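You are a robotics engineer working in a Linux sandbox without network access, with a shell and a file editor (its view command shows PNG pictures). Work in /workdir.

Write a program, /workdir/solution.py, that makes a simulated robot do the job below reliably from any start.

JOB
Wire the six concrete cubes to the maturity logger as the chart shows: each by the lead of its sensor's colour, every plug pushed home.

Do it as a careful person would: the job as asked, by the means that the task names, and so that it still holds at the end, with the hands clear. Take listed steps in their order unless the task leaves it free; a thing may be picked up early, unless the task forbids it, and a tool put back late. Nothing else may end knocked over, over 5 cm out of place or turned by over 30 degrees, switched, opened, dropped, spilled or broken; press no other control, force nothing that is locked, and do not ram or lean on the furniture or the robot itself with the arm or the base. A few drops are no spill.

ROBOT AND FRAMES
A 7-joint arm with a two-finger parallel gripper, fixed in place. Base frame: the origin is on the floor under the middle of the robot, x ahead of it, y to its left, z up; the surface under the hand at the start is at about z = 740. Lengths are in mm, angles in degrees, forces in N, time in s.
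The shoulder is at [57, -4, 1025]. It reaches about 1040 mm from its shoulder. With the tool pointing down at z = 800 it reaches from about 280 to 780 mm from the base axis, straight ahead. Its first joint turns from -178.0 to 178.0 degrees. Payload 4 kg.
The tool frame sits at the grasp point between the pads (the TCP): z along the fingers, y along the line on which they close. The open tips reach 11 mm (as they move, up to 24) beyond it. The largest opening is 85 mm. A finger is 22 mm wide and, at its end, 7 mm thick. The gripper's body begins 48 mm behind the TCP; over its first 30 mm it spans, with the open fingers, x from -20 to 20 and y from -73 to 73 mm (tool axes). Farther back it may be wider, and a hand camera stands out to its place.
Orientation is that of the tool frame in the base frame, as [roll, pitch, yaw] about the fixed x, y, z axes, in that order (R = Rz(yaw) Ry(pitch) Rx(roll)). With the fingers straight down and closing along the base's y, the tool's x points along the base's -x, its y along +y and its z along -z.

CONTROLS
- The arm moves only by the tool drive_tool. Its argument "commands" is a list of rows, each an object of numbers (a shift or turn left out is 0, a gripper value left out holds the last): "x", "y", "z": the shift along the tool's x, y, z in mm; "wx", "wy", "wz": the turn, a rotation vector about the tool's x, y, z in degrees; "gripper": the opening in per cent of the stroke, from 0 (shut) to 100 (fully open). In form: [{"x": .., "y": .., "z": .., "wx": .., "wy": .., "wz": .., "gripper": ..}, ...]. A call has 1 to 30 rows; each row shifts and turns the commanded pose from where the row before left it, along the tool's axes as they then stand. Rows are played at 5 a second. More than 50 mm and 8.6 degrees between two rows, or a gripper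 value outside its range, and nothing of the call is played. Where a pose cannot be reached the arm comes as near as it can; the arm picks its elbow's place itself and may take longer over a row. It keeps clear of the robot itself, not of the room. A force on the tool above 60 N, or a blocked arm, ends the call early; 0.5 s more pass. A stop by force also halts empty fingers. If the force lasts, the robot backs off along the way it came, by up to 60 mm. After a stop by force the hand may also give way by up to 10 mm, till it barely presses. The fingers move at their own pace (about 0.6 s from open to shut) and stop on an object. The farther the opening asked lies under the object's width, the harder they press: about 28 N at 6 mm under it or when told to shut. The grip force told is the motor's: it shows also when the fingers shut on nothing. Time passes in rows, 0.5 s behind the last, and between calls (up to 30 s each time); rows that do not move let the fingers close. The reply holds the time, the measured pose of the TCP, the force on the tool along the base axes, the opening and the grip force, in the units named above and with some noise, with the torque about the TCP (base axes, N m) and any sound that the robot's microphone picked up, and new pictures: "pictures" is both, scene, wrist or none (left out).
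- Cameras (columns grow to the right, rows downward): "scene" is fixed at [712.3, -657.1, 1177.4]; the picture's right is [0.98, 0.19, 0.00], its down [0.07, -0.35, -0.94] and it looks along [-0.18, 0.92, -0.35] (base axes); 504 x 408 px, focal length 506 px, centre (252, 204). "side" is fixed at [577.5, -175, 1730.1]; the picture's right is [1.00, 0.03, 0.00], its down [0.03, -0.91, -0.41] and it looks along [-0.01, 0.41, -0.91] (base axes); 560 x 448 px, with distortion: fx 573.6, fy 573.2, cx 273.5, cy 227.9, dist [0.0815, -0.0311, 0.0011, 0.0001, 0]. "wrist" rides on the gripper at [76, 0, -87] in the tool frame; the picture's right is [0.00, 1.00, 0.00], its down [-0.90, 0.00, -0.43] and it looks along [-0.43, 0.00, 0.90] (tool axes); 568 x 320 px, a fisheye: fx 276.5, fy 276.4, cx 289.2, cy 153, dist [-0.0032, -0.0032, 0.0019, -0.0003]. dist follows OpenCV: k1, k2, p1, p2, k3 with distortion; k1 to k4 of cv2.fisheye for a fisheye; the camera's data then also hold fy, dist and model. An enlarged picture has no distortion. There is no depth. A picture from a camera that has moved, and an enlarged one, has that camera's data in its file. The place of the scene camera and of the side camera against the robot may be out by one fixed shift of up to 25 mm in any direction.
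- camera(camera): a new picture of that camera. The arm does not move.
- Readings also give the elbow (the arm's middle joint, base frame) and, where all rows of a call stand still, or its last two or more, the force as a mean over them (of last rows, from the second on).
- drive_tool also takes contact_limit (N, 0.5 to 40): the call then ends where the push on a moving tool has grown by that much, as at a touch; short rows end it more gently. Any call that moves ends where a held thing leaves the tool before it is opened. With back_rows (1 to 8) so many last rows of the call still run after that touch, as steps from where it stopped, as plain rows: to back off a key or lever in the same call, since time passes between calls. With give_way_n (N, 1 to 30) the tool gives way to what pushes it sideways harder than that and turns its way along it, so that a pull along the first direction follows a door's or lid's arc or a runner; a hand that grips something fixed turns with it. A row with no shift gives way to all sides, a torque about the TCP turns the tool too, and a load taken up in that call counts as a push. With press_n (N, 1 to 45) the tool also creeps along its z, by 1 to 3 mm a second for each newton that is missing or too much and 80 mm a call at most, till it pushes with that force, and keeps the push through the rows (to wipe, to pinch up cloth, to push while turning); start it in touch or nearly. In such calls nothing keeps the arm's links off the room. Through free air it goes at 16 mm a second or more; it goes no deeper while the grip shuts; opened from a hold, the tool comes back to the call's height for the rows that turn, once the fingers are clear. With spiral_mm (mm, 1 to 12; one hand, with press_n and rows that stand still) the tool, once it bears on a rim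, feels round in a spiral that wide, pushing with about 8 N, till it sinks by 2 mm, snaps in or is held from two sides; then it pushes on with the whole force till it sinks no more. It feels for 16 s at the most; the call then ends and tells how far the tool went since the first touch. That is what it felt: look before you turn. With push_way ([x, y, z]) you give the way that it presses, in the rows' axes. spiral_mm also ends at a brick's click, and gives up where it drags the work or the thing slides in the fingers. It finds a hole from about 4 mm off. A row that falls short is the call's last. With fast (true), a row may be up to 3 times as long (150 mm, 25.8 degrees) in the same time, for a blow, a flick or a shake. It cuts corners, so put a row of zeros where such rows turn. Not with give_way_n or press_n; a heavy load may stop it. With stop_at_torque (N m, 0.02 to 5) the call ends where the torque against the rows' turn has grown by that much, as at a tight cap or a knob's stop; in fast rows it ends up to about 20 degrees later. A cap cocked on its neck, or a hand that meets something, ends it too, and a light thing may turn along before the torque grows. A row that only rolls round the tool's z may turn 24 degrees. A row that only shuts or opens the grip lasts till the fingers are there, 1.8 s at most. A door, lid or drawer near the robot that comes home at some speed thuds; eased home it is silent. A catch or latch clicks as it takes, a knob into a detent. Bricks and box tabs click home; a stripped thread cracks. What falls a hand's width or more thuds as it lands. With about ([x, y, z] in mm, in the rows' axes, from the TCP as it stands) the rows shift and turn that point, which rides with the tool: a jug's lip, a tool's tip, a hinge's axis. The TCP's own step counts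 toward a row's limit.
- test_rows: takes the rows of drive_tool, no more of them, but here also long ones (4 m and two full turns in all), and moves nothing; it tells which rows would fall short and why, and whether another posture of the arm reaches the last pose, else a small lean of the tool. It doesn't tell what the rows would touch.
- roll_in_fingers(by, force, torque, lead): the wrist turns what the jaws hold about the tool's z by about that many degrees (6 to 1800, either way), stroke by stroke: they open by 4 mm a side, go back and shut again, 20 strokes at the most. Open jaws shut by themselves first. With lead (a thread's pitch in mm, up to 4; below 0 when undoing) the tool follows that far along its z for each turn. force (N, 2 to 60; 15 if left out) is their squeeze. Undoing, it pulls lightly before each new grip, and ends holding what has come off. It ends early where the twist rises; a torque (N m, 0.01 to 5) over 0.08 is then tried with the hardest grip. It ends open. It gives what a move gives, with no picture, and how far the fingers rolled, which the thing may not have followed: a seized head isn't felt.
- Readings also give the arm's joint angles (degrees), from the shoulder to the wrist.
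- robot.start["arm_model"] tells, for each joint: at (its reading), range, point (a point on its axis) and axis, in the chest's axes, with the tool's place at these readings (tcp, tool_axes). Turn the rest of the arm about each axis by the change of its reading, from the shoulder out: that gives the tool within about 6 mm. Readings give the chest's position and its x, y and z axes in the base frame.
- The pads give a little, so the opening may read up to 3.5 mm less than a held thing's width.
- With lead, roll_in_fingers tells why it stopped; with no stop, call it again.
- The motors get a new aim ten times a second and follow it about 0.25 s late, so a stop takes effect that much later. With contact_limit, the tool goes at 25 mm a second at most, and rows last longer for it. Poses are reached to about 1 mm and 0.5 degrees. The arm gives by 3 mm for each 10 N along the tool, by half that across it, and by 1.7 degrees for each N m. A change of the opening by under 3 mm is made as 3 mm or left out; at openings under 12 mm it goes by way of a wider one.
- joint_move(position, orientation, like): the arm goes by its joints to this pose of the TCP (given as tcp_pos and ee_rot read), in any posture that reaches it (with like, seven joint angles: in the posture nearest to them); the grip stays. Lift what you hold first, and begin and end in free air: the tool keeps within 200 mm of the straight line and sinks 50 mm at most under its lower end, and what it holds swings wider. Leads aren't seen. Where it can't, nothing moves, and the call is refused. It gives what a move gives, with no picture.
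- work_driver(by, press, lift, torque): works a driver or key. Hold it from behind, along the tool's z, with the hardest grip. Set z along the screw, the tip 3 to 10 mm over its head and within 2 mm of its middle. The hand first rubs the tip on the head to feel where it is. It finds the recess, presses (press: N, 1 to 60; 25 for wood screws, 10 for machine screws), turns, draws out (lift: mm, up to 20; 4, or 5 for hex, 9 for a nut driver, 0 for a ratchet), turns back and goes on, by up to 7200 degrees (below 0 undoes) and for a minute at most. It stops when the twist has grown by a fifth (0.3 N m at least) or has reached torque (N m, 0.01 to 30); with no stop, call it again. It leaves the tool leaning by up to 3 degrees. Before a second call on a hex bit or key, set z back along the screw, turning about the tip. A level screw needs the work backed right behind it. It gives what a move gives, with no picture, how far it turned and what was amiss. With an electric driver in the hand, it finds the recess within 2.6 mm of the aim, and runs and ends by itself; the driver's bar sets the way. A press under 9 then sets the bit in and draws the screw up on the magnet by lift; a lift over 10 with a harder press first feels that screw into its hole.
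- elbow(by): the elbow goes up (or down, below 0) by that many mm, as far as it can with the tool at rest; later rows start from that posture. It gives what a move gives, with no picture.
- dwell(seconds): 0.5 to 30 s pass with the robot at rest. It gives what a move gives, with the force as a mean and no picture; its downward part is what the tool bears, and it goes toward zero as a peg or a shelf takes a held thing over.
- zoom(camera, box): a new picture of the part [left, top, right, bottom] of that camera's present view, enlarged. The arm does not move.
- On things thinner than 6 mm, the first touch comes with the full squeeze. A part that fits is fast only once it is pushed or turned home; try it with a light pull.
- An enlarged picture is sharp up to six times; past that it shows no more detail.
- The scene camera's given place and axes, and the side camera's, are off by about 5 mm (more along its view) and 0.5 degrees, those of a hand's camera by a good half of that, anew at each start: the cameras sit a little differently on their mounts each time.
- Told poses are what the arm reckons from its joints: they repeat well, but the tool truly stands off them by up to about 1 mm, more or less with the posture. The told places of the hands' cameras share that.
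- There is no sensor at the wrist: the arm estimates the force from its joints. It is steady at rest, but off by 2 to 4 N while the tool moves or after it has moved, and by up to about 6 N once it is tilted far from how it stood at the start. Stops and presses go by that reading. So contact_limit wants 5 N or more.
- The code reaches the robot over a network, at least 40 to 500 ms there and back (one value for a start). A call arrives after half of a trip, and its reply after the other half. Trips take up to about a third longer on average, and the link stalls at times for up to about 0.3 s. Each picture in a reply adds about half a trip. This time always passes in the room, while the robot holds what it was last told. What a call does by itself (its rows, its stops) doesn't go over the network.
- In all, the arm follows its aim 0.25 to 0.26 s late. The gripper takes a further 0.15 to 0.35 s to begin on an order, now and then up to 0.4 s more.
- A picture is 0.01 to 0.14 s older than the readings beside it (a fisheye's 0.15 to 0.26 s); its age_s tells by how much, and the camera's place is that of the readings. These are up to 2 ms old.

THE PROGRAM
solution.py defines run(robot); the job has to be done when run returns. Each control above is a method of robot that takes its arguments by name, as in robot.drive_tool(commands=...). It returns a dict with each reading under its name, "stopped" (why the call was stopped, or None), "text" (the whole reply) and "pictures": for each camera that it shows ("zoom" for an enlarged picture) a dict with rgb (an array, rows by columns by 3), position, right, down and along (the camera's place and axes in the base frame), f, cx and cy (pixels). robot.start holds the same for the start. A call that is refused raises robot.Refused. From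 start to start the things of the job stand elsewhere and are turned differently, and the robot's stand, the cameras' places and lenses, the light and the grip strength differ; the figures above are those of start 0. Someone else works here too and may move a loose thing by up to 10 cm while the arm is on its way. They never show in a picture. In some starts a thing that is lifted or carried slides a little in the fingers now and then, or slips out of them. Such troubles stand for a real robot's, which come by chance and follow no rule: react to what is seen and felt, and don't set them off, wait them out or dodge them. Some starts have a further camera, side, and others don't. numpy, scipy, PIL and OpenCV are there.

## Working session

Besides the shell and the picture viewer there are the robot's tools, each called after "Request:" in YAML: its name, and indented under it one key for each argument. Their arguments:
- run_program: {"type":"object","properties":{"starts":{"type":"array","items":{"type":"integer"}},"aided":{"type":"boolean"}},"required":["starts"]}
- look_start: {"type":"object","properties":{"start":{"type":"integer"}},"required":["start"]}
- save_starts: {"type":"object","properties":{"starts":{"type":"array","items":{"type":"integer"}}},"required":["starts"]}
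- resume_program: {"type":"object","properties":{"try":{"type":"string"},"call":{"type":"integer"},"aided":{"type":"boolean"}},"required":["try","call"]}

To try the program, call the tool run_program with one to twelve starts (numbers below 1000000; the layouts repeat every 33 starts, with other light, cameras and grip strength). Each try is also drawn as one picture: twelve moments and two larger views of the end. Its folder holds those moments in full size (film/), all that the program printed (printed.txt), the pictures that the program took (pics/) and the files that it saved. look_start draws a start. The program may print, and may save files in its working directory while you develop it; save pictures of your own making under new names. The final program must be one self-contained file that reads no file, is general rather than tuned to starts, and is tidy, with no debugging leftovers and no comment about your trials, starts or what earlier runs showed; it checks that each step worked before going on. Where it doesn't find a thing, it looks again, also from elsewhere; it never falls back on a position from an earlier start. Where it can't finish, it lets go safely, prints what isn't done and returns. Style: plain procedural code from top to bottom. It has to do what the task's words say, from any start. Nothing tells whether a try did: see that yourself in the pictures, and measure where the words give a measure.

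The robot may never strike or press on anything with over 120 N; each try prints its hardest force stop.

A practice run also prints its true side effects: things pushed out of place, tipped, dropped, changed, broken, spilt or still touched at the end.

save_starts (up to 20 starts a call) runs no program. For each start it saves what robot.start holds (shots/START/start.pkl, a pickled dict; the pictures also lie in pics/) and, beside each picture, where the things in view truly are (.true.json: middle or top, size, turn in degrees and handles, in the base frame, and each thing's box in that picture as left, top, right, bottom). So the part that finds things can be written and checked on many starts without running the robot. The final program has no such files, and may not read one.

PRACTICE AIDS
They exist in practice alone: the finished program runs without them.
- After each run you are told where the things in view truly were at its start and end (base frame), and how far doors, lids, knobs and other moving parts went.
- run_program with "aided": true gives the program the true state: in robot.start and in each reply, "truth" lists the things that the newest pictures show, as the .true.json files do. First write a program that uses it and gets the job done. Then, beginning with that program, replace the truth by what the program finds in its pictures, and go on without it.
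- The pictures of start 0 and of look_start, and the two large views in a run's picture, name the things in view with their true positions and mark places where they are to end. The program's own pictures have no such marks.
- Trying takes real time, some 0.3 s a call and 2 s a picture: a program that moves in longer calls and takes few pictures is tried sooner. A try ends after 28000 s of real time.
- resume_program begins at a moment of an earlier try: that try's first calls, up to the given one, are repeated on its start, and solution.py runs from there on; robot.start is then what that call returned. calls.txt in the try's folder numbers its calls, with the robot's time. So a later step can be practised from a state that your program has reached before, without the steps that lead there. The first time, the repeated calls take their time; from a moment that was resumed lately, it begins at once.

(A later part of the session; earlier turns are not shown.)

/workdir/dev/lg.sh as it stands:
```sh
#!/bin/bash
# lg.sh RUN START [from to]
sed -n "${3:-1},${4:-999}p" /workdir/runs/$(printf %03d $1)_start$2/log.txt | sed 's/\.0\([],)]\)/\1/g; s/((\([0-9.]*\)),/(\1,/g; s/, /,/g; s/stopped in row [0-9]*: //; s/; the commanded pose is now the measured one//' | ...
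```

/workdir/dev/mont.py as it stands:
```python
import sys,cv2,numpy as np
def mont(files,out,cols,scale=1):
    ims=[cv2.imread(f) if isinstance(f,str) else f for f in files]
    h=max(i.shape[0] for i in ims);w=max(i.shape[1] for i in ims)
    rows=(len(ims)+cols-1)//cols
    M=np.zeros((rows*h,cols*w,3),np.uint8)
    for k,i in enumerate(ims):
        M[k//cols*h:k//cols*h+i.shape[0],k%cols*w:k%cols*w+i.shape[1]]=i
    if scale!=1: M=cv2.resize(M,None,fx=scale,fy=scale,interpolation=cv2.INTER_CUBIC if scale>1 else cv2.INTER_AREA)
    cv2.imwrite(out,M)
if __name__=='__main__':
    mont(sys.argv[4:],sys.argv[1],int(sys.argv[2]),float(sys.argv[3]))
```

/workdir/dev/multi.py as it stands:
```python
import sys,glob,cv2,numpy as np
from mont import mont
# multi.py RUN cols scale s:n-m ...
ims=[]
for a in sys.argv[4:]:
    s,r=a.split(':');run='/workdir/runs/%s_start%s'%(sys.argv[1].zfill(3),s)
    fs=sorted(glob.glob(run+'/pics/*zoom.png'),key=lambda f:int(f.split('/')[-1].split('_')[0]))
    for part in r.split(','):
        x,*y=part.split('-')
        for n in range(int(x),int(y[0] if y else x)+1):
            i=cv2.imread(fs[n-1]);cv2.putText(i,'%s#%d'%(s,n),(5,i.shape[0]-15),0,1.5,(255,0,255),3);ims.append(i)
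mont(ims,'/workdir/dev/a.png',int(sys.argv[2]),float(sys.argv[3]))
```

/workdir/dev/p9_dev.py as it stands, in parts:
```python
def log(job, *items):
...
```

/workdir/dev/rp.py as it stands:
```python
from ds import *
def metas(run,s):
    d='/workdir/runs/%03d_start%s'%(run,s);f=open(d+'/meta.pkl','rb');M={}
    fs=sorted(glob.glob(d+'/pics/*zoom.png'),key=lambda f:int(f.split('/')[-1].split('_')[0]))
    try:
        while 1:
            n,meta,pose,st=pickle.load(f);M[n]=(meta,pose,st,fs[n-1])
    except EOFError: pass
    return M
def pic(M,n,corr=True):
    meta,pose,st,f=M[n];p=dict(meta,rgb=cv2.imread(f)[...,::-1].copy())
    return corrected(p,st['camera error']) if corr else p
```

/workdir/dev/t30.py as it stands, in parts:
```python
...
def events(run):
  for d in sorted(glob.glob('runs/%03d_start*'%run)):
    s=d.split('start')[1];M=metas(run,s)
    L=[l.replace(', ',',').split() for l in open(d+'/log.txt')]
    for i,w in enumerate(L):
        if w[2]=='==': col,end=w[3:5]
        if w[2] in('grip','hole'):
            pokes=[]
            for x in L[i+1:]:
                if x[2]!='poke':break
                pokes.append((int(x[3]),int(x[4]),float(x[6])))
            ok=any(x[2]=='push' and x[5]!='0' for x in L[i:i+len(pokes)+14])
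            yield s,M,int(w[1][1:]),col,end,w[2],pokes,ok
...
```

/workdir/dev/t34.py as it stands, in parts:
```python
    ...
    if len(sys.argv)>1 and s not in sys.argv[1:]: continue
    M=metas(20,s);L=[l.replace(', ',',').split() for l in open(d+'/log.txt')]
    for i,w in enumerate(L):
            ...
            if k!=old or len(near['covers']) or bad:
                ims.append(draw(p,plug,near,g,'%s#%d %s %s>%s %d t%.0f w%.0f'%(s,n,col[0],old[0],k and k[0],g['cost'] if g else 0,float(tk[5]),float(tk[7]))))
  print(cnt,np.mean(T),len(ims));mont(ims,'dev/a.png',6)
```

```bash
cd /workdir/dev; bash lg.sh 23 31 69 279 | grep -v " way " | cut -c1-150
```

```text
383 #29 == white logger
406 #30 white [(0.99,[-87,91,746],16),(0.98,[-97,125,746],16)] ('fetching',76,[10,-30,-7],False)
432 #31  near [(0.94,[-1.7,1.4],-2),(0.92,[16.2,33.5],2)]
432 #31  grasp ('fetching',65,False,True)
443 #31  take fetching touch 0.29 width 11.60 miss 2.06 up 1.20
444 #31  spot [-160,150] turn -30.00 cost 34.36
475 #31  laid True 1.81 11.60 swing True
484 #31  take plugging touch 3.43 width 12.40 miss 3.93 up 1.20
485 #31  spot [-80,290] turn 15.00 cost 15.98
491 #31  laid True 1.01 12.40 swing True
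498 #31  take plugging touch 3.53 width 11.90 miss 4.62 up 1.20
499 #31  spot [-40,290] turn 15.00 cost 6.33
505 #31  laid True 1.98 11.90 swing False
513 #32  near [(0.78,[-25.9,22.3],114),(0.5,[-57.3,21.1],173)]
513 #32  grasp ('fetching',66,False,True)
528 #33  near [(0.91,[-31.9,-4],3)]
528 #33  grasp ('fetching',57,False,True)
534 #33  take fetching touch 14.70 width 0.00 miss 15.24 up 3.60
550 #35 white [(0.53,[-105,156,746],-112)] ('fetching',64,[10,20,0],False)
568 #36  near [(0.99,[-31.7,-8.6],-16),(0.83,[-33.9,55.4],-159)]
568 #36  grasp ('fetching',55,False,np.False_)
577 #36  take fetching touch 1.44 width 11.60 miss 2.52 up 1.20
579 #36  spot [-100,110] turn 75.00 cost 17.14
595 #36  laid True 0.99 11.60 swing False
605 #37  near [(1,[6.2,-6.4],-6)]
605 #37  grasp ('plugging',0,False,None)
613 #37  take plugging touch 0.33 width 11.90 miss 2.00 up 1.20
614 #38  grip 10.00 -3 0.99
621 #38  take plugging touch 0.53 width 11.10 miss 2.96 up 1.20
622 #39  grip 7.80 5 1.25
628 #39  take plugging touch 0.73 width 11.60 miss 3.41 up 1.20
629 #40  grip 7.00 -2 1.30
631 #40  spot [-20,90] turn 0.00 cost 4.31
637 #40  laid True 1.94 11.60 swing True
644 #40  take plugging touch 0.73 width 11.60 miss 2.31 up 1.20
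645 #41  grip 6.80 -1 1.11
652 #41  take plugging touch 0.83 width 11.60 miss 2.67 up 1.20
653 #42  grip 0.20 6 1.23
669 #43  hole facing -85.00 0.81 [0.7,0.1] fit 2.00 8 1.10
676 #44  poke [1,0] depth 11.05 fit 1.80 7 1.02 tip [-1.3,-0.2,-10.6]
681 #44  boot 6.80 [-0.3,0.7,-0.3]
684 #44   bear (18,0,0) [8.1,0,0] [9.1,-0.8,0.8] [-2.9,-0.5,0.9] 6.80 1 
685 #44   bear (26,0,0) [7.6,0.4,-0.4] [21.5,-0.6,-0.7] [-3.7,-0.6,1.1] 6.80 1 
687 #44   bear (3,0,0) [-8.3,0.3,0.3] [5.5,-2.2,2] [-3.8,-0.9,1.1] 6.80 1 
687 #44  push 6.80 click 1
692 #45 == white sensor
726 #48 white [(0.51,[204,195,746],47)] ('fetching',101,[-30,10,0],False)
751 #49  near [(0.72,[-60.6,-14.3],-161)]
751 #49  grasp ('fetching',68,False,np.False_)
764 #50  near [(1,[-19.3,-28.9],-121),(0.65,[-10.9,4],-108)]
764 #50  grasp ('fetching',94,True,False)
773 #51  near [(0.97,[14.8,-7.1],-92),(0.9,[-18.1,4.5],-170)]
773 #51  grasp ('fetching',70,False,True)
783 #52  near [(1,[0.1,-32.3],-109)]
783 #52  grasp ('fetching',62,False,np.False_)
797 #54 white [(0.51,[-264,187,746],-99)] ('fetching',68,[0,10,0],False)
814 #55  near [(0.69,[-21.9,-31.9],83),(0.64,[-5,0.7],162),(0.39,[-10.5,-12.7],59)]
814 #55  grasp ('fetching',74,False,True)
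828 #56  near [(0.99,[1.4,-8.4],64)]
828 #56  grasp ('fetching',68,False,True)
849 #57  near [(1,[24.4,-36.2],-128),(0.91,[-2.6,11],-150)]
849 #57  grasp ('fetching',74,False,np.False_)
865 #58  near [(0.89,[-14.7,-3.5],-142),(0.84,[17.4,-33.9],-149)]
865 #58  grasp ('plugging',19,False,None)
876 #59 white [(0.5,[23,180,746],86)] ('fetching',72,[-10,10,0],False)
886 #60  near [(0.56,[20.4,22.5],-101),(0.37,[-16,-38.6],-41)]
886 #60  grasp ('fetching',166,False,np.False_)
897 #61  near [(1,[-7,2.9],178),(0.73,[45.4,-3.8],-170)]
897 #61  grasp ('plugging',12,False,None)
916 #62  near [(0.73,[37,5.2],175),(0.73,[0.3,5.4],87),(0.43,[-55.5,-27.7],-20)]
916 #62  grasp ('fetching',67,False,True)
930 #63  near [(0.67,[-26,-20.2],119),(0.59,[-25.1,0.4],155),(0.43,[-49.3,-35.4],-6),(0.41,[-35.4,-7.2],-99)]
930 #63  grasp ('drawing',109,False,False)
976 #69 white [(0.54,[-10,164,746],-119)] ('fetching',91,[-20,10,0],False)
992 #70  near [(0.72,[3.3,42.5],147),(0.56,[4.6,25.3],-48)]
992 #70  grasp ('drawing',104,False,False)
999 #71  near [(0.67,[-1.3,18.8],-154),(0.37,[48,22.7],-148)]
999 #71  grasp ('fetching',68,False,np.False_)
1016 #72  near [(0.94,[-1.7,-5.3],-114)]
1016 #72  grasp ('fetching',62,False,np.False_)
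1027 #73  near [(0.95,[-15.6,0.1],-177),(0.95,[-37.7,-17.1],-161)]
1027 #73  grasp ('fetching',69,False,True)
1041 #74 white [(0.52,[28,181,746],79)] ('fetching',75,[0,10,0],False)
1050 #75  near [(0.95,[7.6,29.8],93)]
1050 #75  grasp ('fetching',91,False,True)
1060 #76  near [(0.84,[-7.9,0.4],70),(0.69,[41.6,3],176)]
1060 #76  grasp ('fetching',68,False,np.False_)
1069 #77  near [(0.84,[-12.8,-6],72),(0.65,[29.7,25],143)]
1069 #77  grasp ('fetching',67,False,True)
1091 #78  near [(1,[-7.6,-2.8],-160),(0.81,[33,-15.3],173)]
1091 #78  grasp ('fetching',66,False,np.False_)
1130 #84 white [(0.5,[-11,164,746],-116)] ('drawing',116,[171,0,0],False)
1138 #85  near [(0.44,[47.1,-24.1],169),(0.38,[34.6,26.4],113)]
1138 #85  grasp ('fetching',128,False,True)
1148 #85  take fetching touch -0.76 width 11.10 miss 4.37 up 3.60
1149 #85  spot [-80,270] turn 0.00 cost 7.32
1157 #85  laid True 0.99 11.10 swing True
1165 #85  take plugging touch 0.73 width 11.90 miss 2.39 up 1.20
1166 #86  grip 9.20 11 0.60
1173 #86  take plugging touch 0.73 width 11.90 miss 2.35 up 1.20
1174 #87  grip 8.40 12 0.61
1182 #87  take plugging touch 0.43 width 11.90 miss 2.53 up 1.20
1182 #88  grip 7.60 -2 0.40
1184 #88  spot [-140,290] turn 0.00 cost 6.41
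1189 #88  laid True 1.40 11.90 swing True
1197 #88  take plugging touch 0.63 width 11.90 miss 3.37 up 1.20
1198 #89  grip 8.60 12 0.41
1204 #89  take plugging touch 1.63 width 1.60 miss 4.40 up 1.20
1231 #92 white [(0.54,[206,156,746],-132)] ('fetching',70,[-10,0,0],False)
1248 #93  near [(0.82,[-48,52.8],4)]
1248 #93  grasp ('fetching',69,False,True)
1254 #94  near [(0.85,[31.8,6.8],149),(0.84,[-10.1,-4.5],72)]
1254 #94  grasp ('fetching',73,False,True)
1275 #95  near [(0.89,[-8.6,1.4],-79),(0.86,[54.8,3.6],-166)]
1275 #95  grasp ('fetching',69,False,np.False_)
1296 #96  near [(0.8,[1.9,-2.9],49)]
1296 #96  grasp ('fetching',74,False,True)
1306 #96  take fetching touch 3.50 width 11.60 miss 5.44 up 3.60
1307 #96  spot [-80,110] turn 60.00 cost 28.70
1324 #96  laid True 1.43 11.60 swing False
1335 #97  near [(0.88,[1.9,-2.9],-1)]
1335 #97  grasp ('plugging',27,False,None)
1344 #97  take plugging touch 0.43 width 11.60 miss 2.34 up 1.20
1345 #98  grip 0.20 0 0.62
1346 #98  spot [-160,130] turn 0.00 cost 6.94
1352 #98  laid True 1.46 11.60 swing True
1359 #98  take plugging touch 0.53 width 11.60 miss 2.02 up 1.20
1360 #99  grip 9.80 -13 0.79
1367 #99  take plugging touch 0.53 width 11.90 miss 2.21 up 1.20
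1368 #100  grip -3.40 1 0.58
1369 #100  spot [-140,90] turn -15.00 cost 14.85
1375 #100  laid True 1.09 11.60 swing True
1382 #100  take plugging touch 0.93 width 12.40 miss 2.21 up 1.20
1383 #101  grip -5.20 -7 1.07
1401 #102  hole facing -140.00 0.98 [1,-0.3] fit -2.80 -3 1.02
1407 #103  poke [1,0] depth 8.40 fit -2.80 -4 1.07 tip [-0.3,-0.1,-8.2]
1412 #103  boot 6.50 [0.3,-0.2,-0.2]
1414 #103   bear (18,0,0) [8.1,0,0] [15.4,-2.2,0.4] [-1.9,-1.3,-0.9] 6.50 0 
1416 #103   bear (30,0,0) [6.6,0.2,-0.2] [22.5,-6,0.7] [-5.1,-3,-0.8] 5.70 1 
1418 #103   bear (26,0,0) [1.6,-1.5,-0.3] [26.1,-8.6,0.2] [-5.2,-3,-0.7] 5.70 1 
1420 #103   bear (3,0,0) [-10.4,-1.5,-0.1] [2.7,-10.9,-2.8] [-4.8,-1.9,0.8] 5.70 1 
1420 #103  push 6.50 click 1
1425 #104 == purple logger
```

```bash
cd /workdir/dev; python3 multi.py 23 5 0.6 31:30,32,35,46-51,54-56,59,85,86,98,102,157,158,167
```

```text
(no output)
```

View /workdir/dev/a.png

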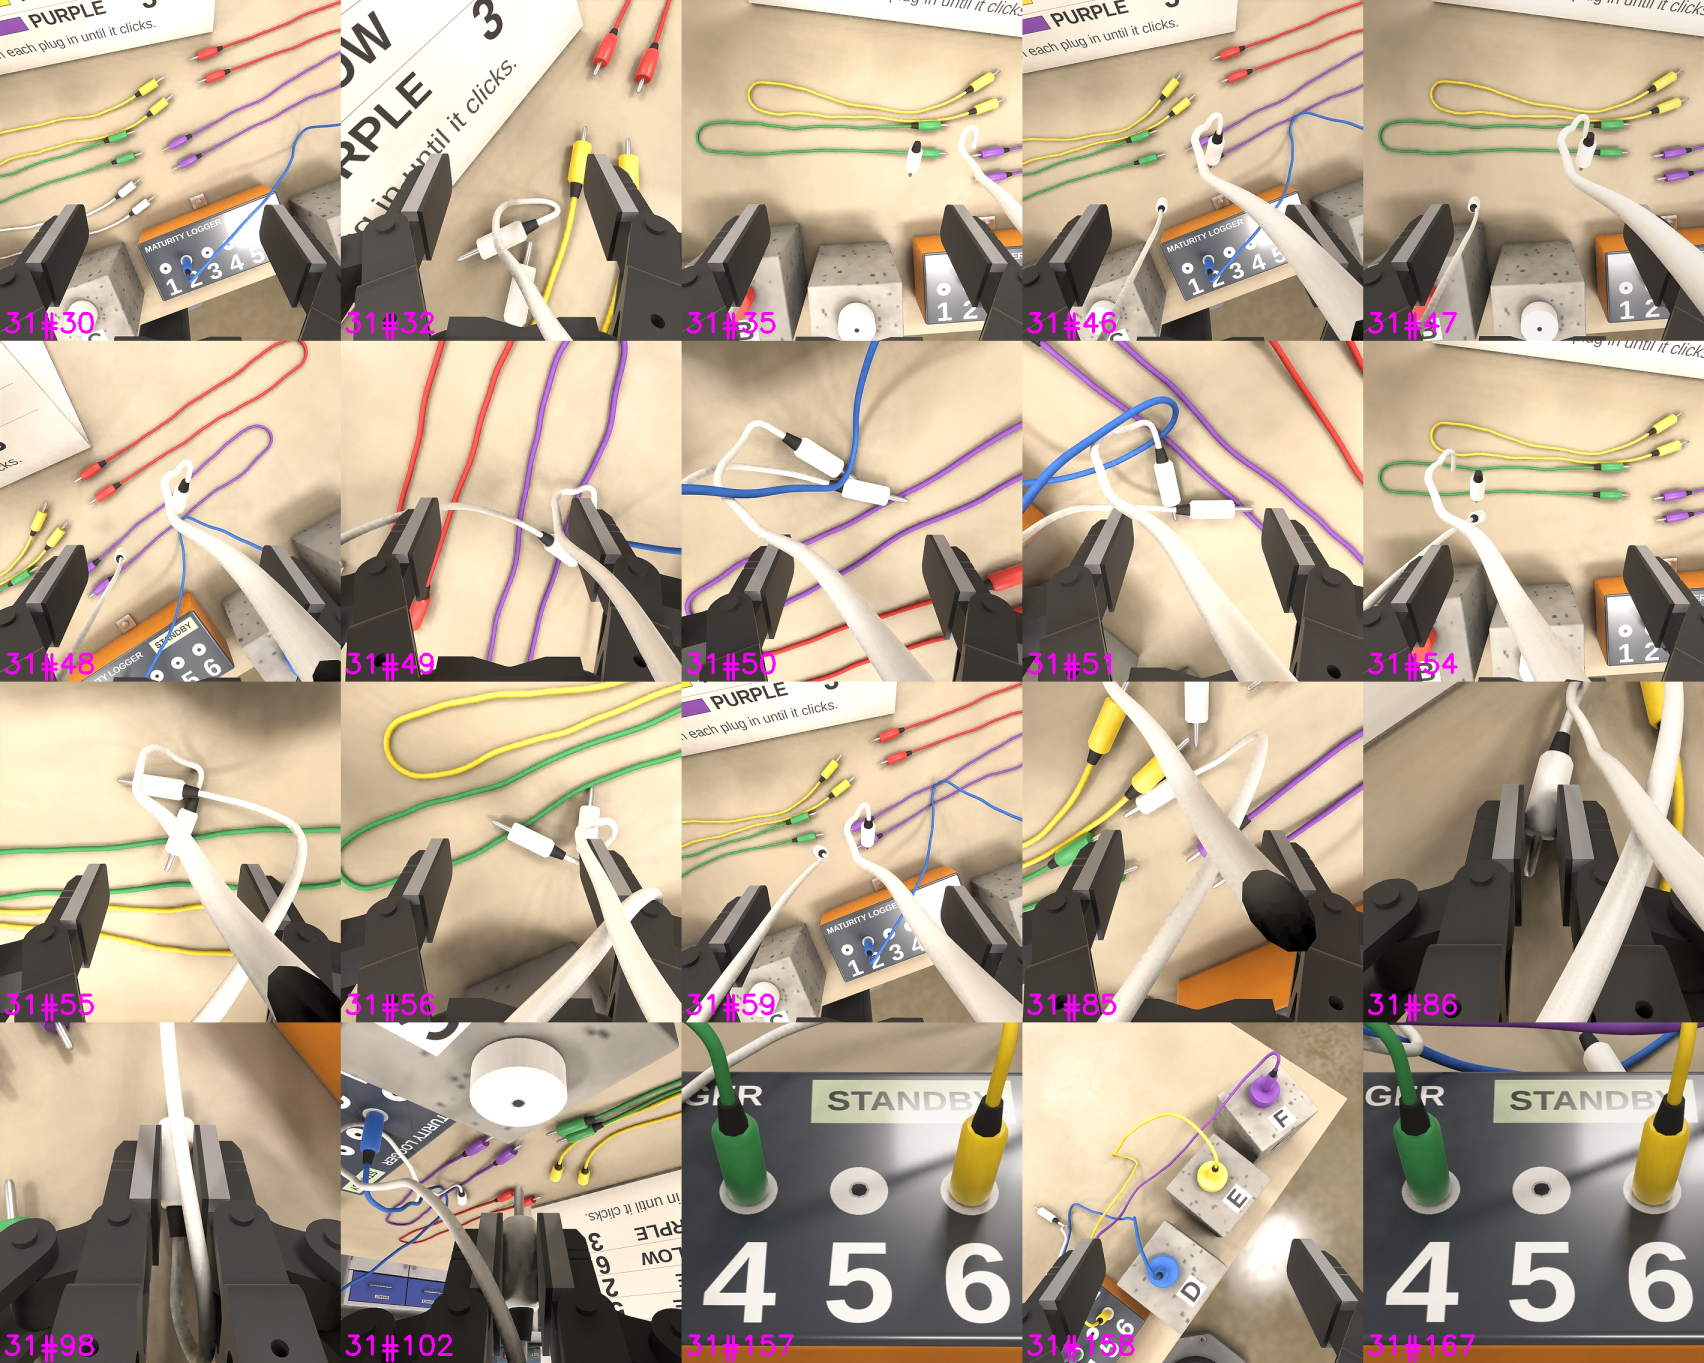

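```bash
cd /workdir/dev; bash lg.sh 23 31 69 90 | cut -c1-170;  bash lg.sh 23 31 436 500 | cut -c1-170; python3 multi.py 23 5 0.6 31:31,32,33,34,42,43,45,155,156,159-166,172-174
```

```text
383 #29 == white logger
383 #29   way 61.49 61.49 n 5 turn -216.92 flips 0 top 1050.00 q [57,31,56,86,146,-60,-153]
406 #30 white [(0.99,[-87,91,746],16),(0.98,[-97,125,746],16)] ('fetching',76,[10,-30,-7],False)
411 #30   way 37.96 37.96 n 4 turn 318.25 flips 0 top 1025.34 q [28,53,18,59,155,-99,149]
432 #31  near [(0.94,[-1.7,1.4],-2),(0.92,[16.2,33.5],2)]
432 #31  grasp ('fetching',65,False,True)
443 #31  take fetching touch 0.29 width 11.60 miss 2.06 up 1.20
444 #31  spot [-160,150] turn -30.00 cost 34.36
444 #31   way 8.52 229.22 n 10 turn -30.03 flips 1 top 910.00 q [-1,63,-52,72,-164,-71,87]
475 #31  laid True 1.81 11.60 swing True
484 #31  take plugging touch 3.43 width 12.40 miss 3.93 up 1.20
485 #31  spot [-80,290] turn 15.00 cost 15.98
485 #31   way 1.39 13.50 n 1 turn 14.98 flips 0 top 801.10 q [48,68,-16,61,-110,-75,55]
491 #31  laid True 1.01 12.40 swing True
498 #31  take plugging touch 3.53 width 11.90 miss 4.62 up 1.20
499 #31  spot [-40,290] turn 15.00 cost 6.33
499 #31   way 1.67 1.67 n 1 turn 14.96 flips 0 top 801.60 q [40,61,-17,81,-95,-59,51]
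505 #31  laid True 1.98 11.90 swing False
510 #31   way 0.32 25.57 n 1 turn -0.26 flips 0 top 830.00 q [40,58,-18,81,-97,-61,54]
513 #32  near [(0.78,[-25.9,22.3],114),(0.5,[-57.3,21.1],173)]
513 #32  grasp ('fetching',66,False,True)
515 #32   way 21.92 21.92 n 5 turn 113.81 flips 0 top 990.00 q [35,61,17,49,-26,69,75]
2192 #153  push 6.80 click 1
2196 #154   way 72.00 72.00 n 4 turn 222.17 flips 0 top 1054.06 q [85,-24,15,131,-161,-41,157]
2217 #155 moved {'r': 2,'g': 2,'w': 2}
2217 #155   way 2.17 2.17 n 1 turn -42.21 flips 0 top 1054.06 q [55,-17,28,127,-157,-38,155]
2221 #156 DOUBT white logger
2221 #156   way 94.43 94.43 n 5 turn 29.59 flips 1 top 1053.90 q [-1,18,47,131,105,-72,-38]
2243 #157 OPEN white logger
2243 #157 moved {}
2243 #157   way 25.77 25.77 n 4 turn -53.89 flips 0 top 1054.06 q [42,45,95,97,110,-67,-127]
2254 #158 moved {'y': 2,'b': 1,'p': 2}
2254 #158 == white logger
2254 #158   way 5.05 5.05 n 1 turn 31.24 flips 0 top 1063.14 q [64,39,74,86,132,-68,-144]
2258 #159 white [(0.99,[124,187,746],94)] ('plugging',23,[0,50,0],False)
2263 #159   way 13.36 13.68 n 3 turn 25.79 flips 0 top 1027.84 q [28,56,58,98,74,-76,-61]
2272 #160  near [(1,[-0.8,0.1],-2)]
2272 #160  grasp ('plugging',11,False,None)
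2281 #160  take plugging touch 0.33 width 11.60 miss 2.11 up 1.20
2282 #161  grip -1.00 -2 1.19
2283 #161   way 35.55 35.55 n 5 turn 177.98 flips 0 top 980.00 q [23,17,48,121,111,-53,114]
2303 #162  hole facing -90.00 0.81 [0.8,-0] fit -0.00 0 1.04
2310 #163  poke [1,0] depth 10.70 fit 0.20 0 0.95 tip [-0.1,-0.2,-10.6]
2324 #163  boot 6.50 [0.1,-0.1,1]
2327 #163   bear (18,0,0) [8.1,0,0] [8.2,0.8,-0.3] [-3.7,-0.5,0.3] 6.50 1 
2328 #163   bear (26,0,0) [8,-0.4,0.1] [21.6,1.7,-4] [-4.7,-0.5,0.4] 6.50 1 
2330 #163   bear (3,0,0) [-8.4,-0.8,1.8] [5,-0.1,-0.8] [-5.1,0.5,-0.6] 6.50 1 
2330 #163  push 6.50 click 1
2335 #164   way 52.60 52.60 n 7 turn -167.75 flips 0 top 1054.06 q [30,-24,-15,131,-19,41,23]
2356 #165 moved {'r': 3,'g': 2,'w': 2}
2356 #165   way 4.26 4.26 n 1 turn -42.30 flips 0 top 1055.62 q [15,-15,0,127,0,35,-0]
2360 #166 DOUBT white logger
2360 #166   way 63.75 63.75 n 3 turn 29.77 flips 0 top 1054.50 q [-70,46,-44,138,84,-23,-2]
2370 #167 OPEN white logger
2370 #167 moved {}
2370 #167   way 29.43 29.43 n 6 turn -53.63 flips 0 top 1054.06 q [-59,35,-83,97,59,55,-47]
2382 #168 moved {'y': 1,'b': 1,'p': 2}
2382 #168 == white logger
2382 #168   way 4.56 4.56 n 2 turn 31.62 flips 0 top 1053.90 q [-12,31,-56,86,34,60,-27]
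2387 #169 white [(0.93,[81,81,746],-62)] ('fetching',70,[-10,10,0],False)
2393 #169   way 13.76 13.76 n 2 turn -139.99 flips 0 top 1020.30 q [-2,48,-39,63,34,87,-151]
2404 #170  near [(0.99,[1.1,5.7],-1)]
2404 #170  grasp ('fetching',58,False,True)
2413 #170  take fetching touch 3.24 width 11.60 miss 4.53 up 3.60
2414 #170  spot [80,170] turn 45.00 cost 15.73
2414 #170   way 12.26 13.13 n 3 turn 45.02 flips 0 top 960.00 q [20,55,0,59,11,67,-98]
2425 #170  laid True 0.41 11.60 swing True
2433 #170  take plugging touch 0.63 width 11.60 miss 2.54 up 1.20
2434 #171  grip 3.80 -5 0.97
2436 #171   way 21.06 21.06 n 5 turn -61.48 flips 0 top 980.00 q [-15,13,0,121,-59,40,-75]
2448 #172  hole facing -90.00 0.81 [0.3,-0.3] fit 5.40 -3 1.18
2454 #173  poke [1,0] depth 9.64 fit 5.20 -2 1.03 tip [0.3,-0.1,-9.3]
2459 #173  boot 7.30 [0.5,-0.2,-0.3]
2462 #173   bear (18,0,0) [8.1,0,0] [7.5,1.7,-0.1] [-3,-0.3,0.1] 7.30 0 
2464 #173   bear (30,0,0) [10,-0.8,0.1] [24.4,1.3,-2.3] [-5.7,-0.6,0] 7.30 1 
2465 #173   bear (26,0,0) [0.7,-0.6,1] [25.6,0.4,-1.6] [-5.7,-0.6,-0.1] 7.30 1 
2467 #173   bear (3,0,0) [-10.2,-0.2,0.7] [3.6,-2.3,0.9] [-5.6,-0.2,-0.4] 7.30 1 
2467 #173  push 7.30 click 1
2472 #174   way 34.38 34.38 n 7 turn 192.51 flips 0 top 1054.06 q [57,-23,0,131,0,39,-0]
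2489 #175 moved {'r': 1,'g': 2,'w': 70}
2489 #175   way 0.95 0.95 n 1 turn -42.24 flips 0 top 1054.50 q [15,-15,0,127,0,35,0]
2494 #176 moved {}
2494 #176   way 1.05 1.05 n 2 turn -24.06 flips 0 top 1054.40 q [-9,15,0,97,0,35,-0]
2499 #177 moved {'y': 2,'b': 1,'p': 2}
```

View /workdir/dev/a.png

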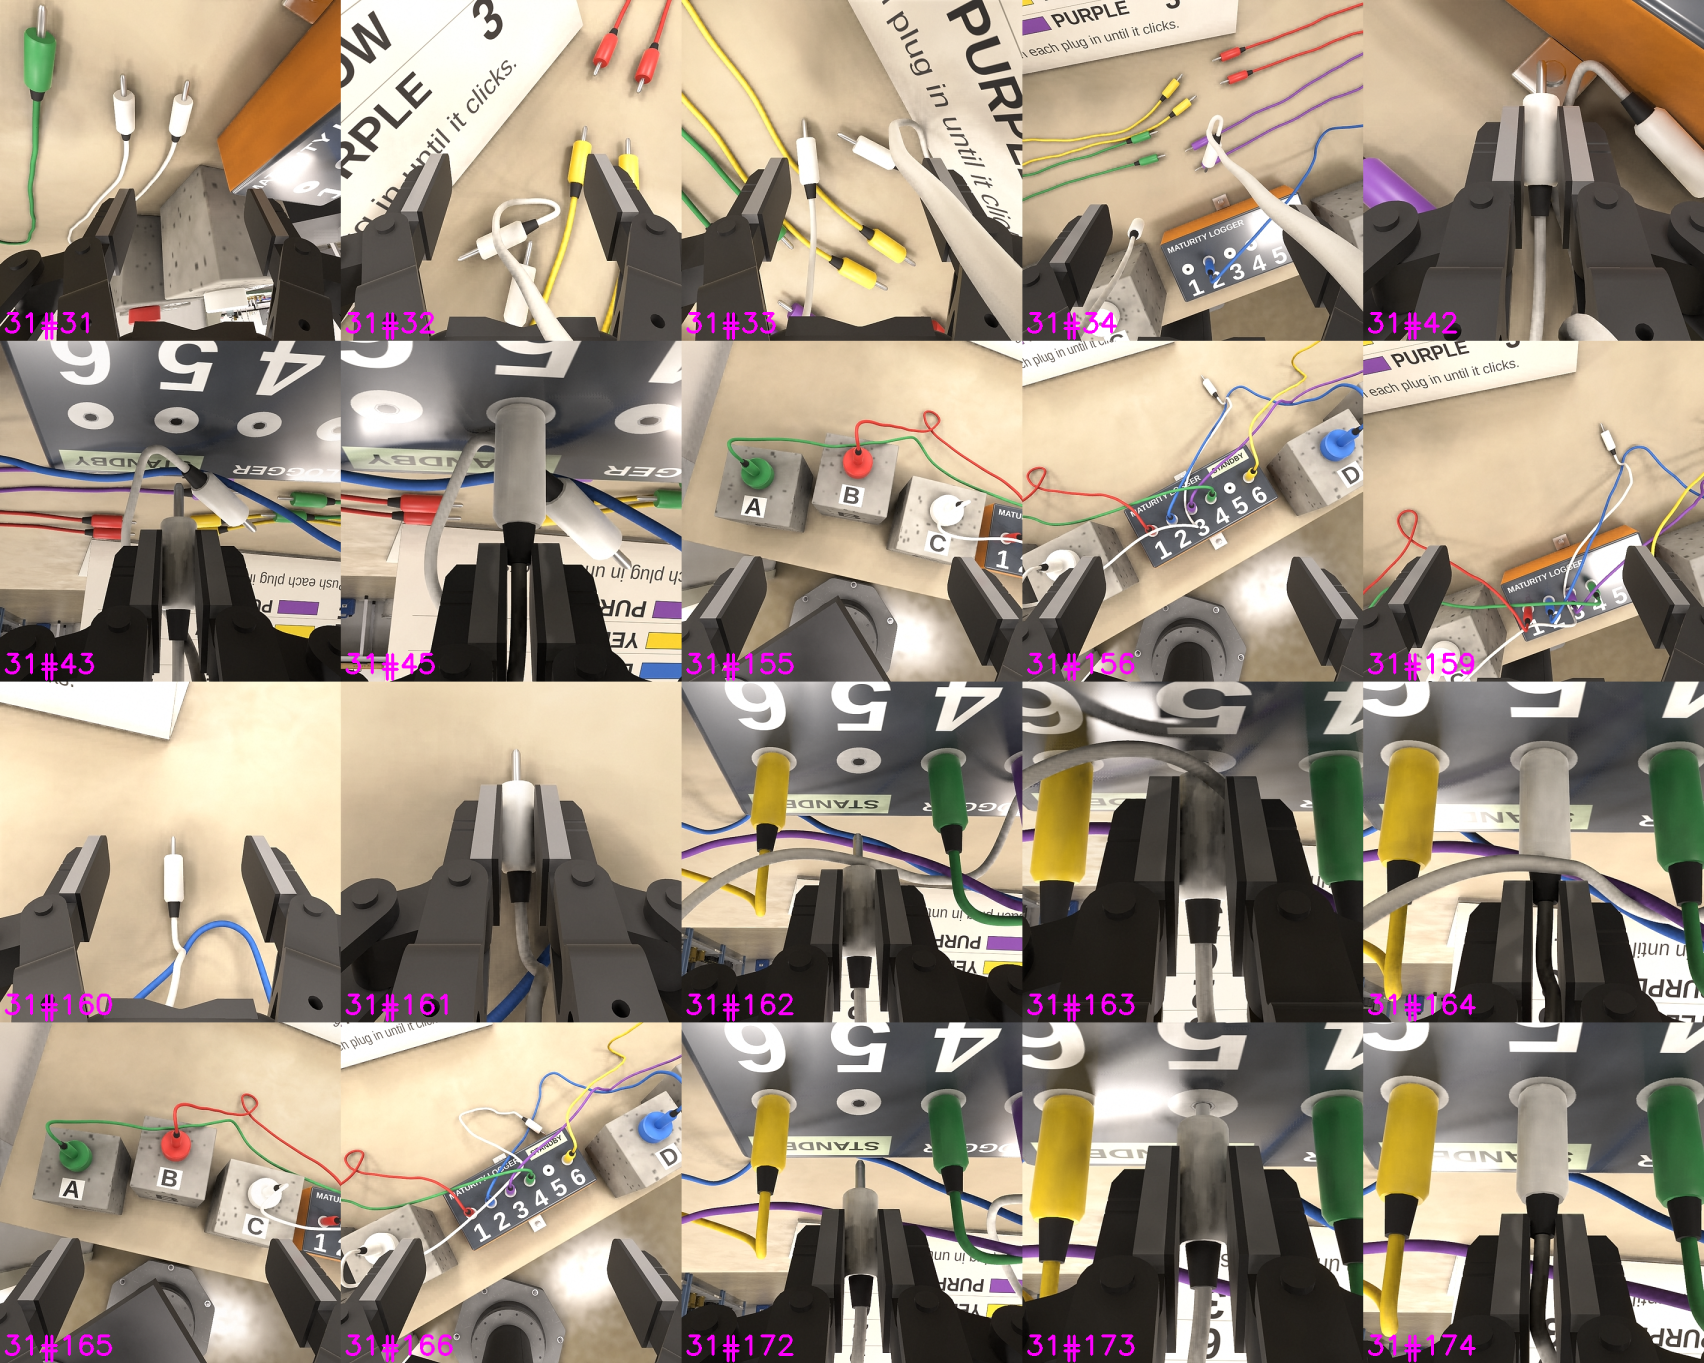

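```bash
cd /workdir/dev; bash lg.sh 23 44 158 237 | grep -v " way " | cut -c1-170; python3 multi.py 23 4 0.75 44:57-61,70-74,99; cat ../runs/023_start44/printed.txt | tail -40
```

```text
846 #55  laid True 0.73 11.60 swing False
854 #56  near [(1,[-2.2,5.8],18)]
854 #56  grasp ('plugging',0,False,None)
863 #56  take plugging touch 0.63 width 11.60 miss 2.41 up 1.20
865 #57  grip -1.60 -7 0.98
880 #58  hole facing -60.00 0.98 [-0.7,0.4] fit -0.20 -4 1.19
887 #59  poke [1,0] depth 7.99 fit -0.00 -4 1.17 tip [0.2,0.1,-8]
894 #59  boot 6.50 [0.2,0.1,-0.1]
897 #59   bear (18,0,0) [8.1,0,0] [9.9,-1.6,-1.4] [-0.3,-0.2,0.5] 6.50 0 
899 #59   bear (30,0,0) [9,0.7,0.6] [18.4,-1.8,-1.3] [-1.4,-0.7,1.4] 6.50 0 
901 #59   bear (36,0,0) [7.9,0.8,0.6] [26.3,-2.1,-2.6] [-3.9,-2.5,1.8] 6.50 0 
903 #59   bear (38,-3,0) [5.3,-1,1.2] [30,-4.6,-2] [-6.3,-4.2,0.8] 6.00 0 
905 #59   bear (40,3,0) [4.5,-2.7,0.9] [33.2,-7.8,-2.4] [-7.1,-4.2,0] 6.50 0 
907 #59   bear (42,0,-3) [4,-2.7,-0.3] [36.5,-10.9,-3.4] [-8.2,-4.9,0.1] 6.50 0 
909 #59   bear (44,0,3) [3.4,-3,1.6] [39.8,-13.6,-0.7] [-8.6,-5,-0.1] 6.50 0 
911 #59   bear (46,-5,0) [2.8,-3,0.3] [1.6,0.7,-2] [-8.4,-6,0.1] 6.50 0 the arm was blocked
913 #59   bear (3,0,0) [0,-3,0.9] [0.8,-3.3,-0] [-8.4,-5.7,-0] 6.00 0 
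913 #59  push 6.50 click 0
920 #60  boot 6.50 [-0.2,0.7,-0]
924 #60   bear (18,0,0) [8.1,0,0] [9.1,-0.5,-0.6] [-0.1,-0.1,0.9] 6.50 0 
926 #60   bear (30,0,0) [9.4,0.2,0.3] [19.7,-0.7,-2.4] [-0.4,-0.2,1.6] 6.50 0 
928 #60   bear (36,0,0) [7.3,0.3,1.1] [24.8,-1.7,-3.3] [-4.9,-1,0.9] 6.50 1 
929 #60   bear (26,0,0) [0.5,0.5,1.5] [24.2,-2,-0.5] [-5.2,-0.9,0.3] 6.50 1 
931 #60   bear (3,0,0) [-9.5,0.6,0.2] [13.4,-2.3,1.3] [-5.3,-1,0.2] 6.50 1 
931 #60  push 6.50 click 1
936 #61 == green logger
953 #62 green [(0.99,[-3,269,746],-12),(0.99,[-12,236,746],-11)] ('plugging',24,[8,50,0],False)
967 #63  near [(1,[0.7,-1.4],-2),(0.99,[-28.9,-17.5],-3)]
967 #63  grasp ('plugging',13,False,None)
977 #63  take plugging touch 0.43 width 12.40 miss 2.14 up 1.20
978 #64  grip -0.40 0 0.75
996 #65  hole facing -80.00 0.86 [-0.7,0.3] fit 0.40 2 0.94
1002 #66  poke [1,0] depth 10.86 fit 0.60 2 1.13 tip [-0.3,-0,-10.9]
1008 #66  boot 6.80 [-0.2,-0,0]
1011 #66   bear (18,0,0) [8.1,0,0] [12.8,0.5,-0.7] [-3.3,-0.4,0.5] 6.80 1 
1013 #66   bear (26,0,0) [5.9,-0.2,0.3] [23.9,2.4,-1.9] [-3.4,-0.3,0.6] 6.80 1 
1015 #66   bear (3,0,0) [-9.4,-1.1,0.8] [4.1,-1.6,1.2] [-3.5,0.5,-0.3] 6.80 1 
1015 #66  push 6.80 click 1
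1020 #67 == green sensor
1034 #68 green [(0.99,[-12,236,746],-13)] ('plugging',12,[0,50,0],False)
1049 #69  near [(1,[1.2,-1],1)]
1049 #69  grasp ('plugging',0,False,None)
1058 #69  take plugging touch 0.53 width 12.10 miss 2.77 up 1.20
1059 #70  grip -1.00 -2 0.84
1080 #71  hole facing -115.00 0.96 [-0.3,-0.1] fit -0.00 2 0.96
1087 #72  poke [1,0] depth 10.01 fit -0.40 0 0.84 tip [-0.7,-0.3,-9.4]
1092 #72  boot 6.50 [0,0.1,0.2]
1096 #72   bear (18,0,0) [8.1,0,0] [13.8,0.3,0.2] [-1.3,0.4,-0.6] 6.50 0 
1098 #72   bear (30,0,0) [7.3,-0.1,-0.1] [23.1,-0.3,1.1] [-3.6,0.5,-1.4] 6.50 0 
1099 #72   bear (36,0,0) [5.8,0.2,-0.5] [32.9,0.4,1.8] [-5.3,1,-1.8] 6.80 0 
1101 #72   bear (38,-3,0) [2.3,-0.5,-0.8] [36,-0.3,-0.2] [-5.8,0.7,-1.2] 6.80 0 
1103 #72   bear (40,3,0) [1.8,1.5,0.1] [38.3,1.2,0.3] [-5.9,0.6,-1.2] 6.80 0 
1105 #72   bear (42,0,-3) [1.7,-0.5,-1.5] [41.2,-0.2,-0.8] [-6.2,1,-0.9] 6.80 0 
1107 #72   bear (44,0,3) [1.3,0.1,0.6] [42.8,1.7,1.2] [-6.7,1.3,-1.1] 6.80 0 
1109 #72   bear (46,-5,0) [1.4,-0.2,-0.5] [43.6,1.1,0] [-7,1.1,-1.3] 6.80 0 
1111 #72   bear (48,5,0) [2,1.8,-0] [47.4,3.1,0.8] [-7.2,1.1,-1.2] 6.80 0 
1113 #72   bear (50,0,-5) [1.2,-0.4,-2.6] [47.7,2.2,-1.3] [-8,1.4,-0.4] 7.10 0 
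1115 #72   bear (50,0,5) [1,-0.1,1.1] [49,2.3,-0.5] [-8.1,1.4,-0.4] 7.10 0 
1116 #72   bear (52,0,0) [1.4,-0.1,0.2] [50.4,3.1,1.3] [-9.3,2.3,-0.7] 7.70 0 
1118 #72   bear (3,0,0) [-21.3,0.8,-0.6] [9.7,6.1,-3.8] [-8.8,2.3,-0.1] 7.10 0 
1118 #72  push 6.50 click 0
1127 #73  boot 6.00 [-0.2,0.6,0.2]
1130 #73   bear (18,0,0) [8.1,0,0] [11.7,-0.8,1] [0.8,0.9,-0.6] 6.00 0 
1132 #73   bear (30,0,0) [8.2,0.4,-0.5] [22.2,0,0.9] [-1.9,0.7,-1.3] 6.00 0 
1134 #73   bear (36,0,0) [6.2,-0,-0.4] [29.2,-1.2,1.2] [-4.3,1.1,-0.9] 6.50 0 
1136 #73   bear (38,-3,0) [4,-0.4,-0.5] [34.2,-1.1,2.1] [-6.2,0.7,-0.8] 6.80 0 
1138 #73   bear (40,3,0) [2.6,1.9,-1] [38.5,0.3,0.9] [-6.7,0.6,-0.5] 6.80 1 
1140 #73   bear (26,0,0) [-5.6,-0.2,-0.4] [27.6,-0.6,-1] [-6.8,0.6,-0.4] 6.80 1 
1141 #73   bear (3,0,0) [-11.1,0.3,0.4] [6,1.3,-0.8] [-6.7,0.6,0.2] 6.80 1 
1141 #73  push 6.00 click 1
1147 #74 == white logger
plugged 12 t 1575.5
```

View /workdir/dev/a.png

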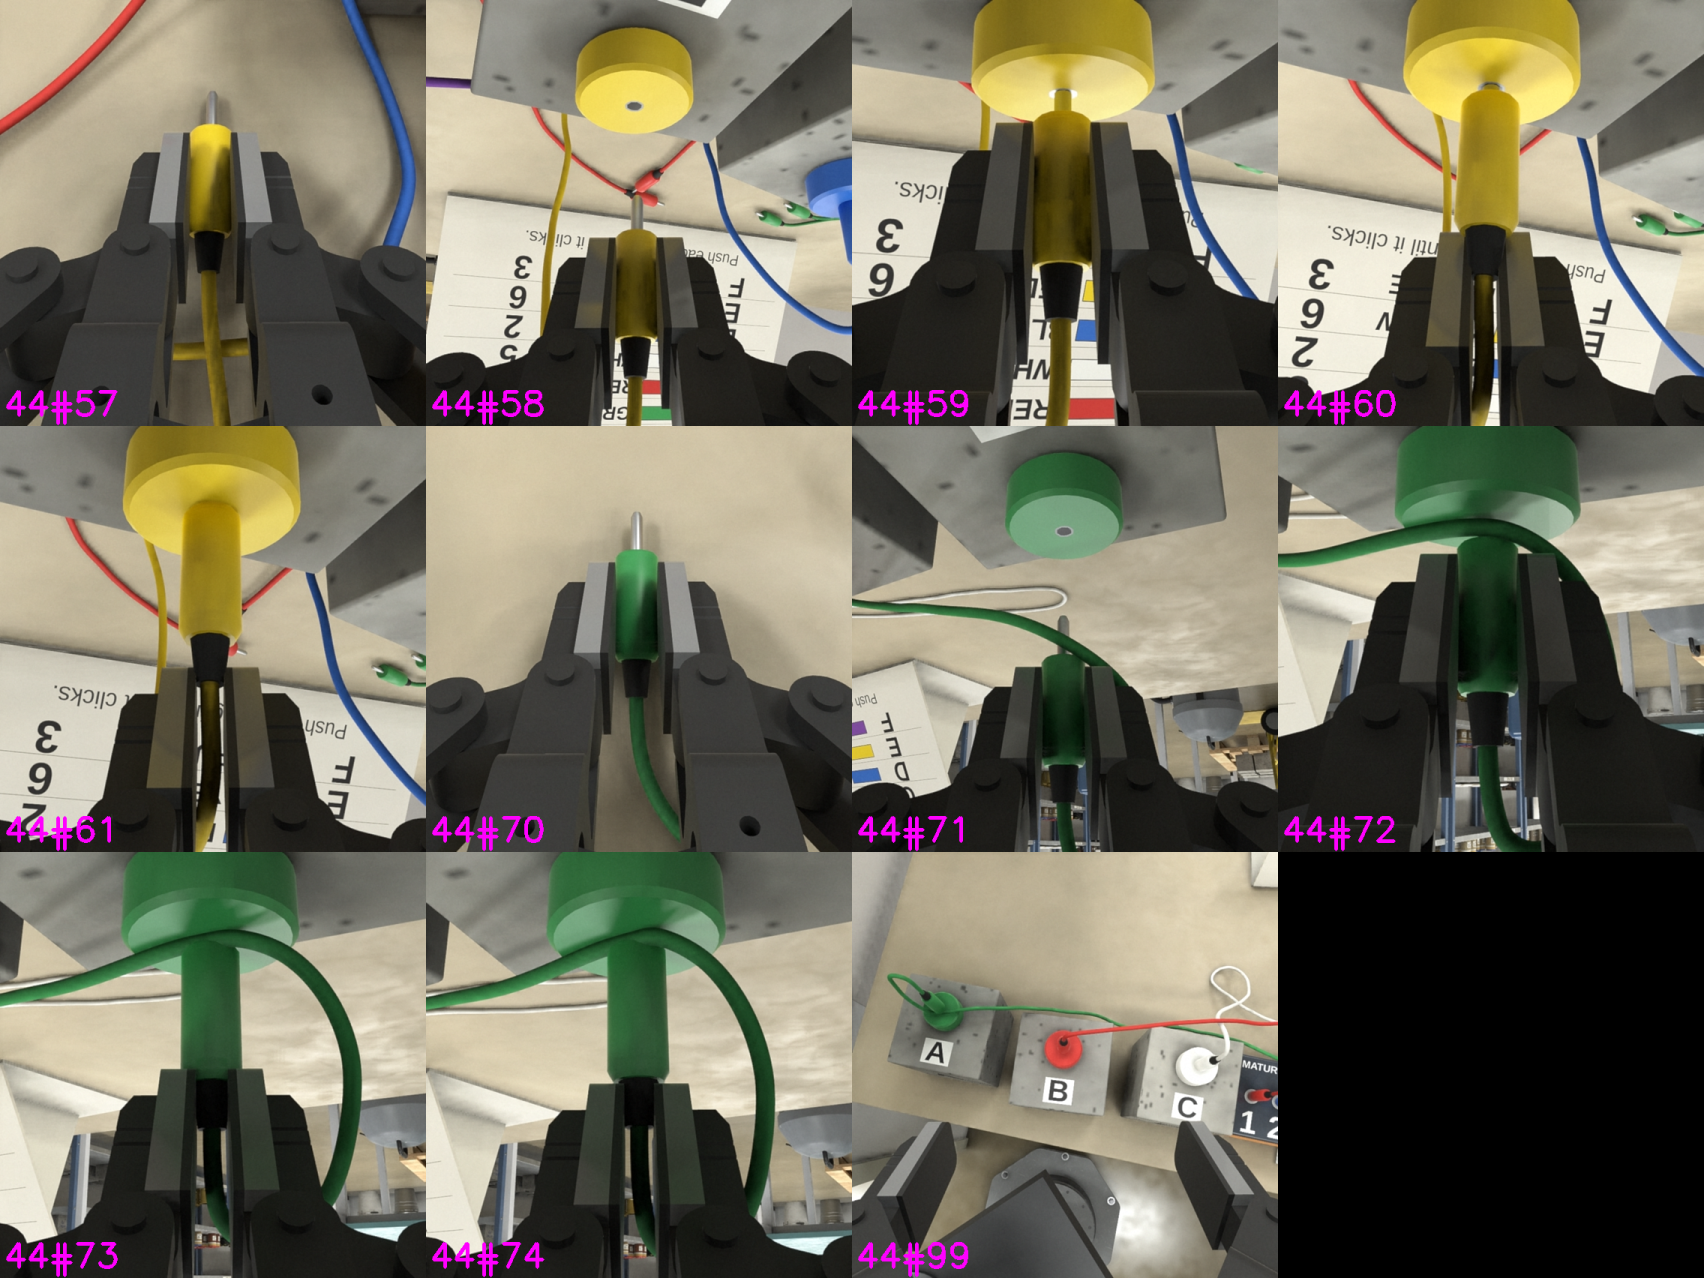

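```bash
cd /workdir; cat dev/mont.py; cat > dev/t38.py <<'E'
from t34 import *
run=int(sys.argv[1]);key=sys.argv[2];ims=[]
for d in sorted(glob.glob('runs/%03d_start*'%run)):
    s=d.split('start')[1]
    if len(sys.argv)>3 and s not in sys.argv[3:]: continue
    fs=sorted(glob.glob(d+'/pics/*zoom.png'),key=lambda f:int(f.split('/')[-1].split('_')[0]))
    for l in open(d+'/log.txt'):
        w=l.split()
        if w[2]=='==': tag=w[3][0]+w[4][0].upper()
        if w[2]==key:
            n=int(w[1][1:]);i=cv2.imread(fs[n-1]);i=cv2.resize(i,(140,140),interpolation=cv2.INTER_AREA)
            cv2.putText(i,'%s#%d %s'%(s,n,tag),(2,135),0,0.45,(255,255,255),1);ims.append(i)
print(len(ims));mont(ims,'dev/a.png',14)
E
python3 dev/t38.py 23 hole
```

```text
import sys,cv2,numpy as np
def mont(files,out,cols,scale=1):
    ims=[cv2.imread(f) if isinstance(f,str) else f for f in files]
    h=max(i.shape[0] for i in ims);w=max(i.shape[1] for i in ims)
    rows=(len(ims)+cols-1)//cols
    M=np.zeros((rows*h,cols*w,3),np.uint8)
    for k,i in enumerate(ims):
        M[k//cols*h:k//cols*h+i.shape[0],k%cols*w:k%cols*w+i.shape[1]]=i
    if scale!=1: M=cv2.resize(M,None,fx=scale,fy=scale,interpolation=cv2.INTER_CUBIC if scale>1 else cv2.INTER_AREA)
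    cv2.imwrite(out,M)
if __name__=='__main__':
    mont(sys.argv[4:],sys.argv[1],int(sys.argv[2]),float(sys.argv[3]))
146
```

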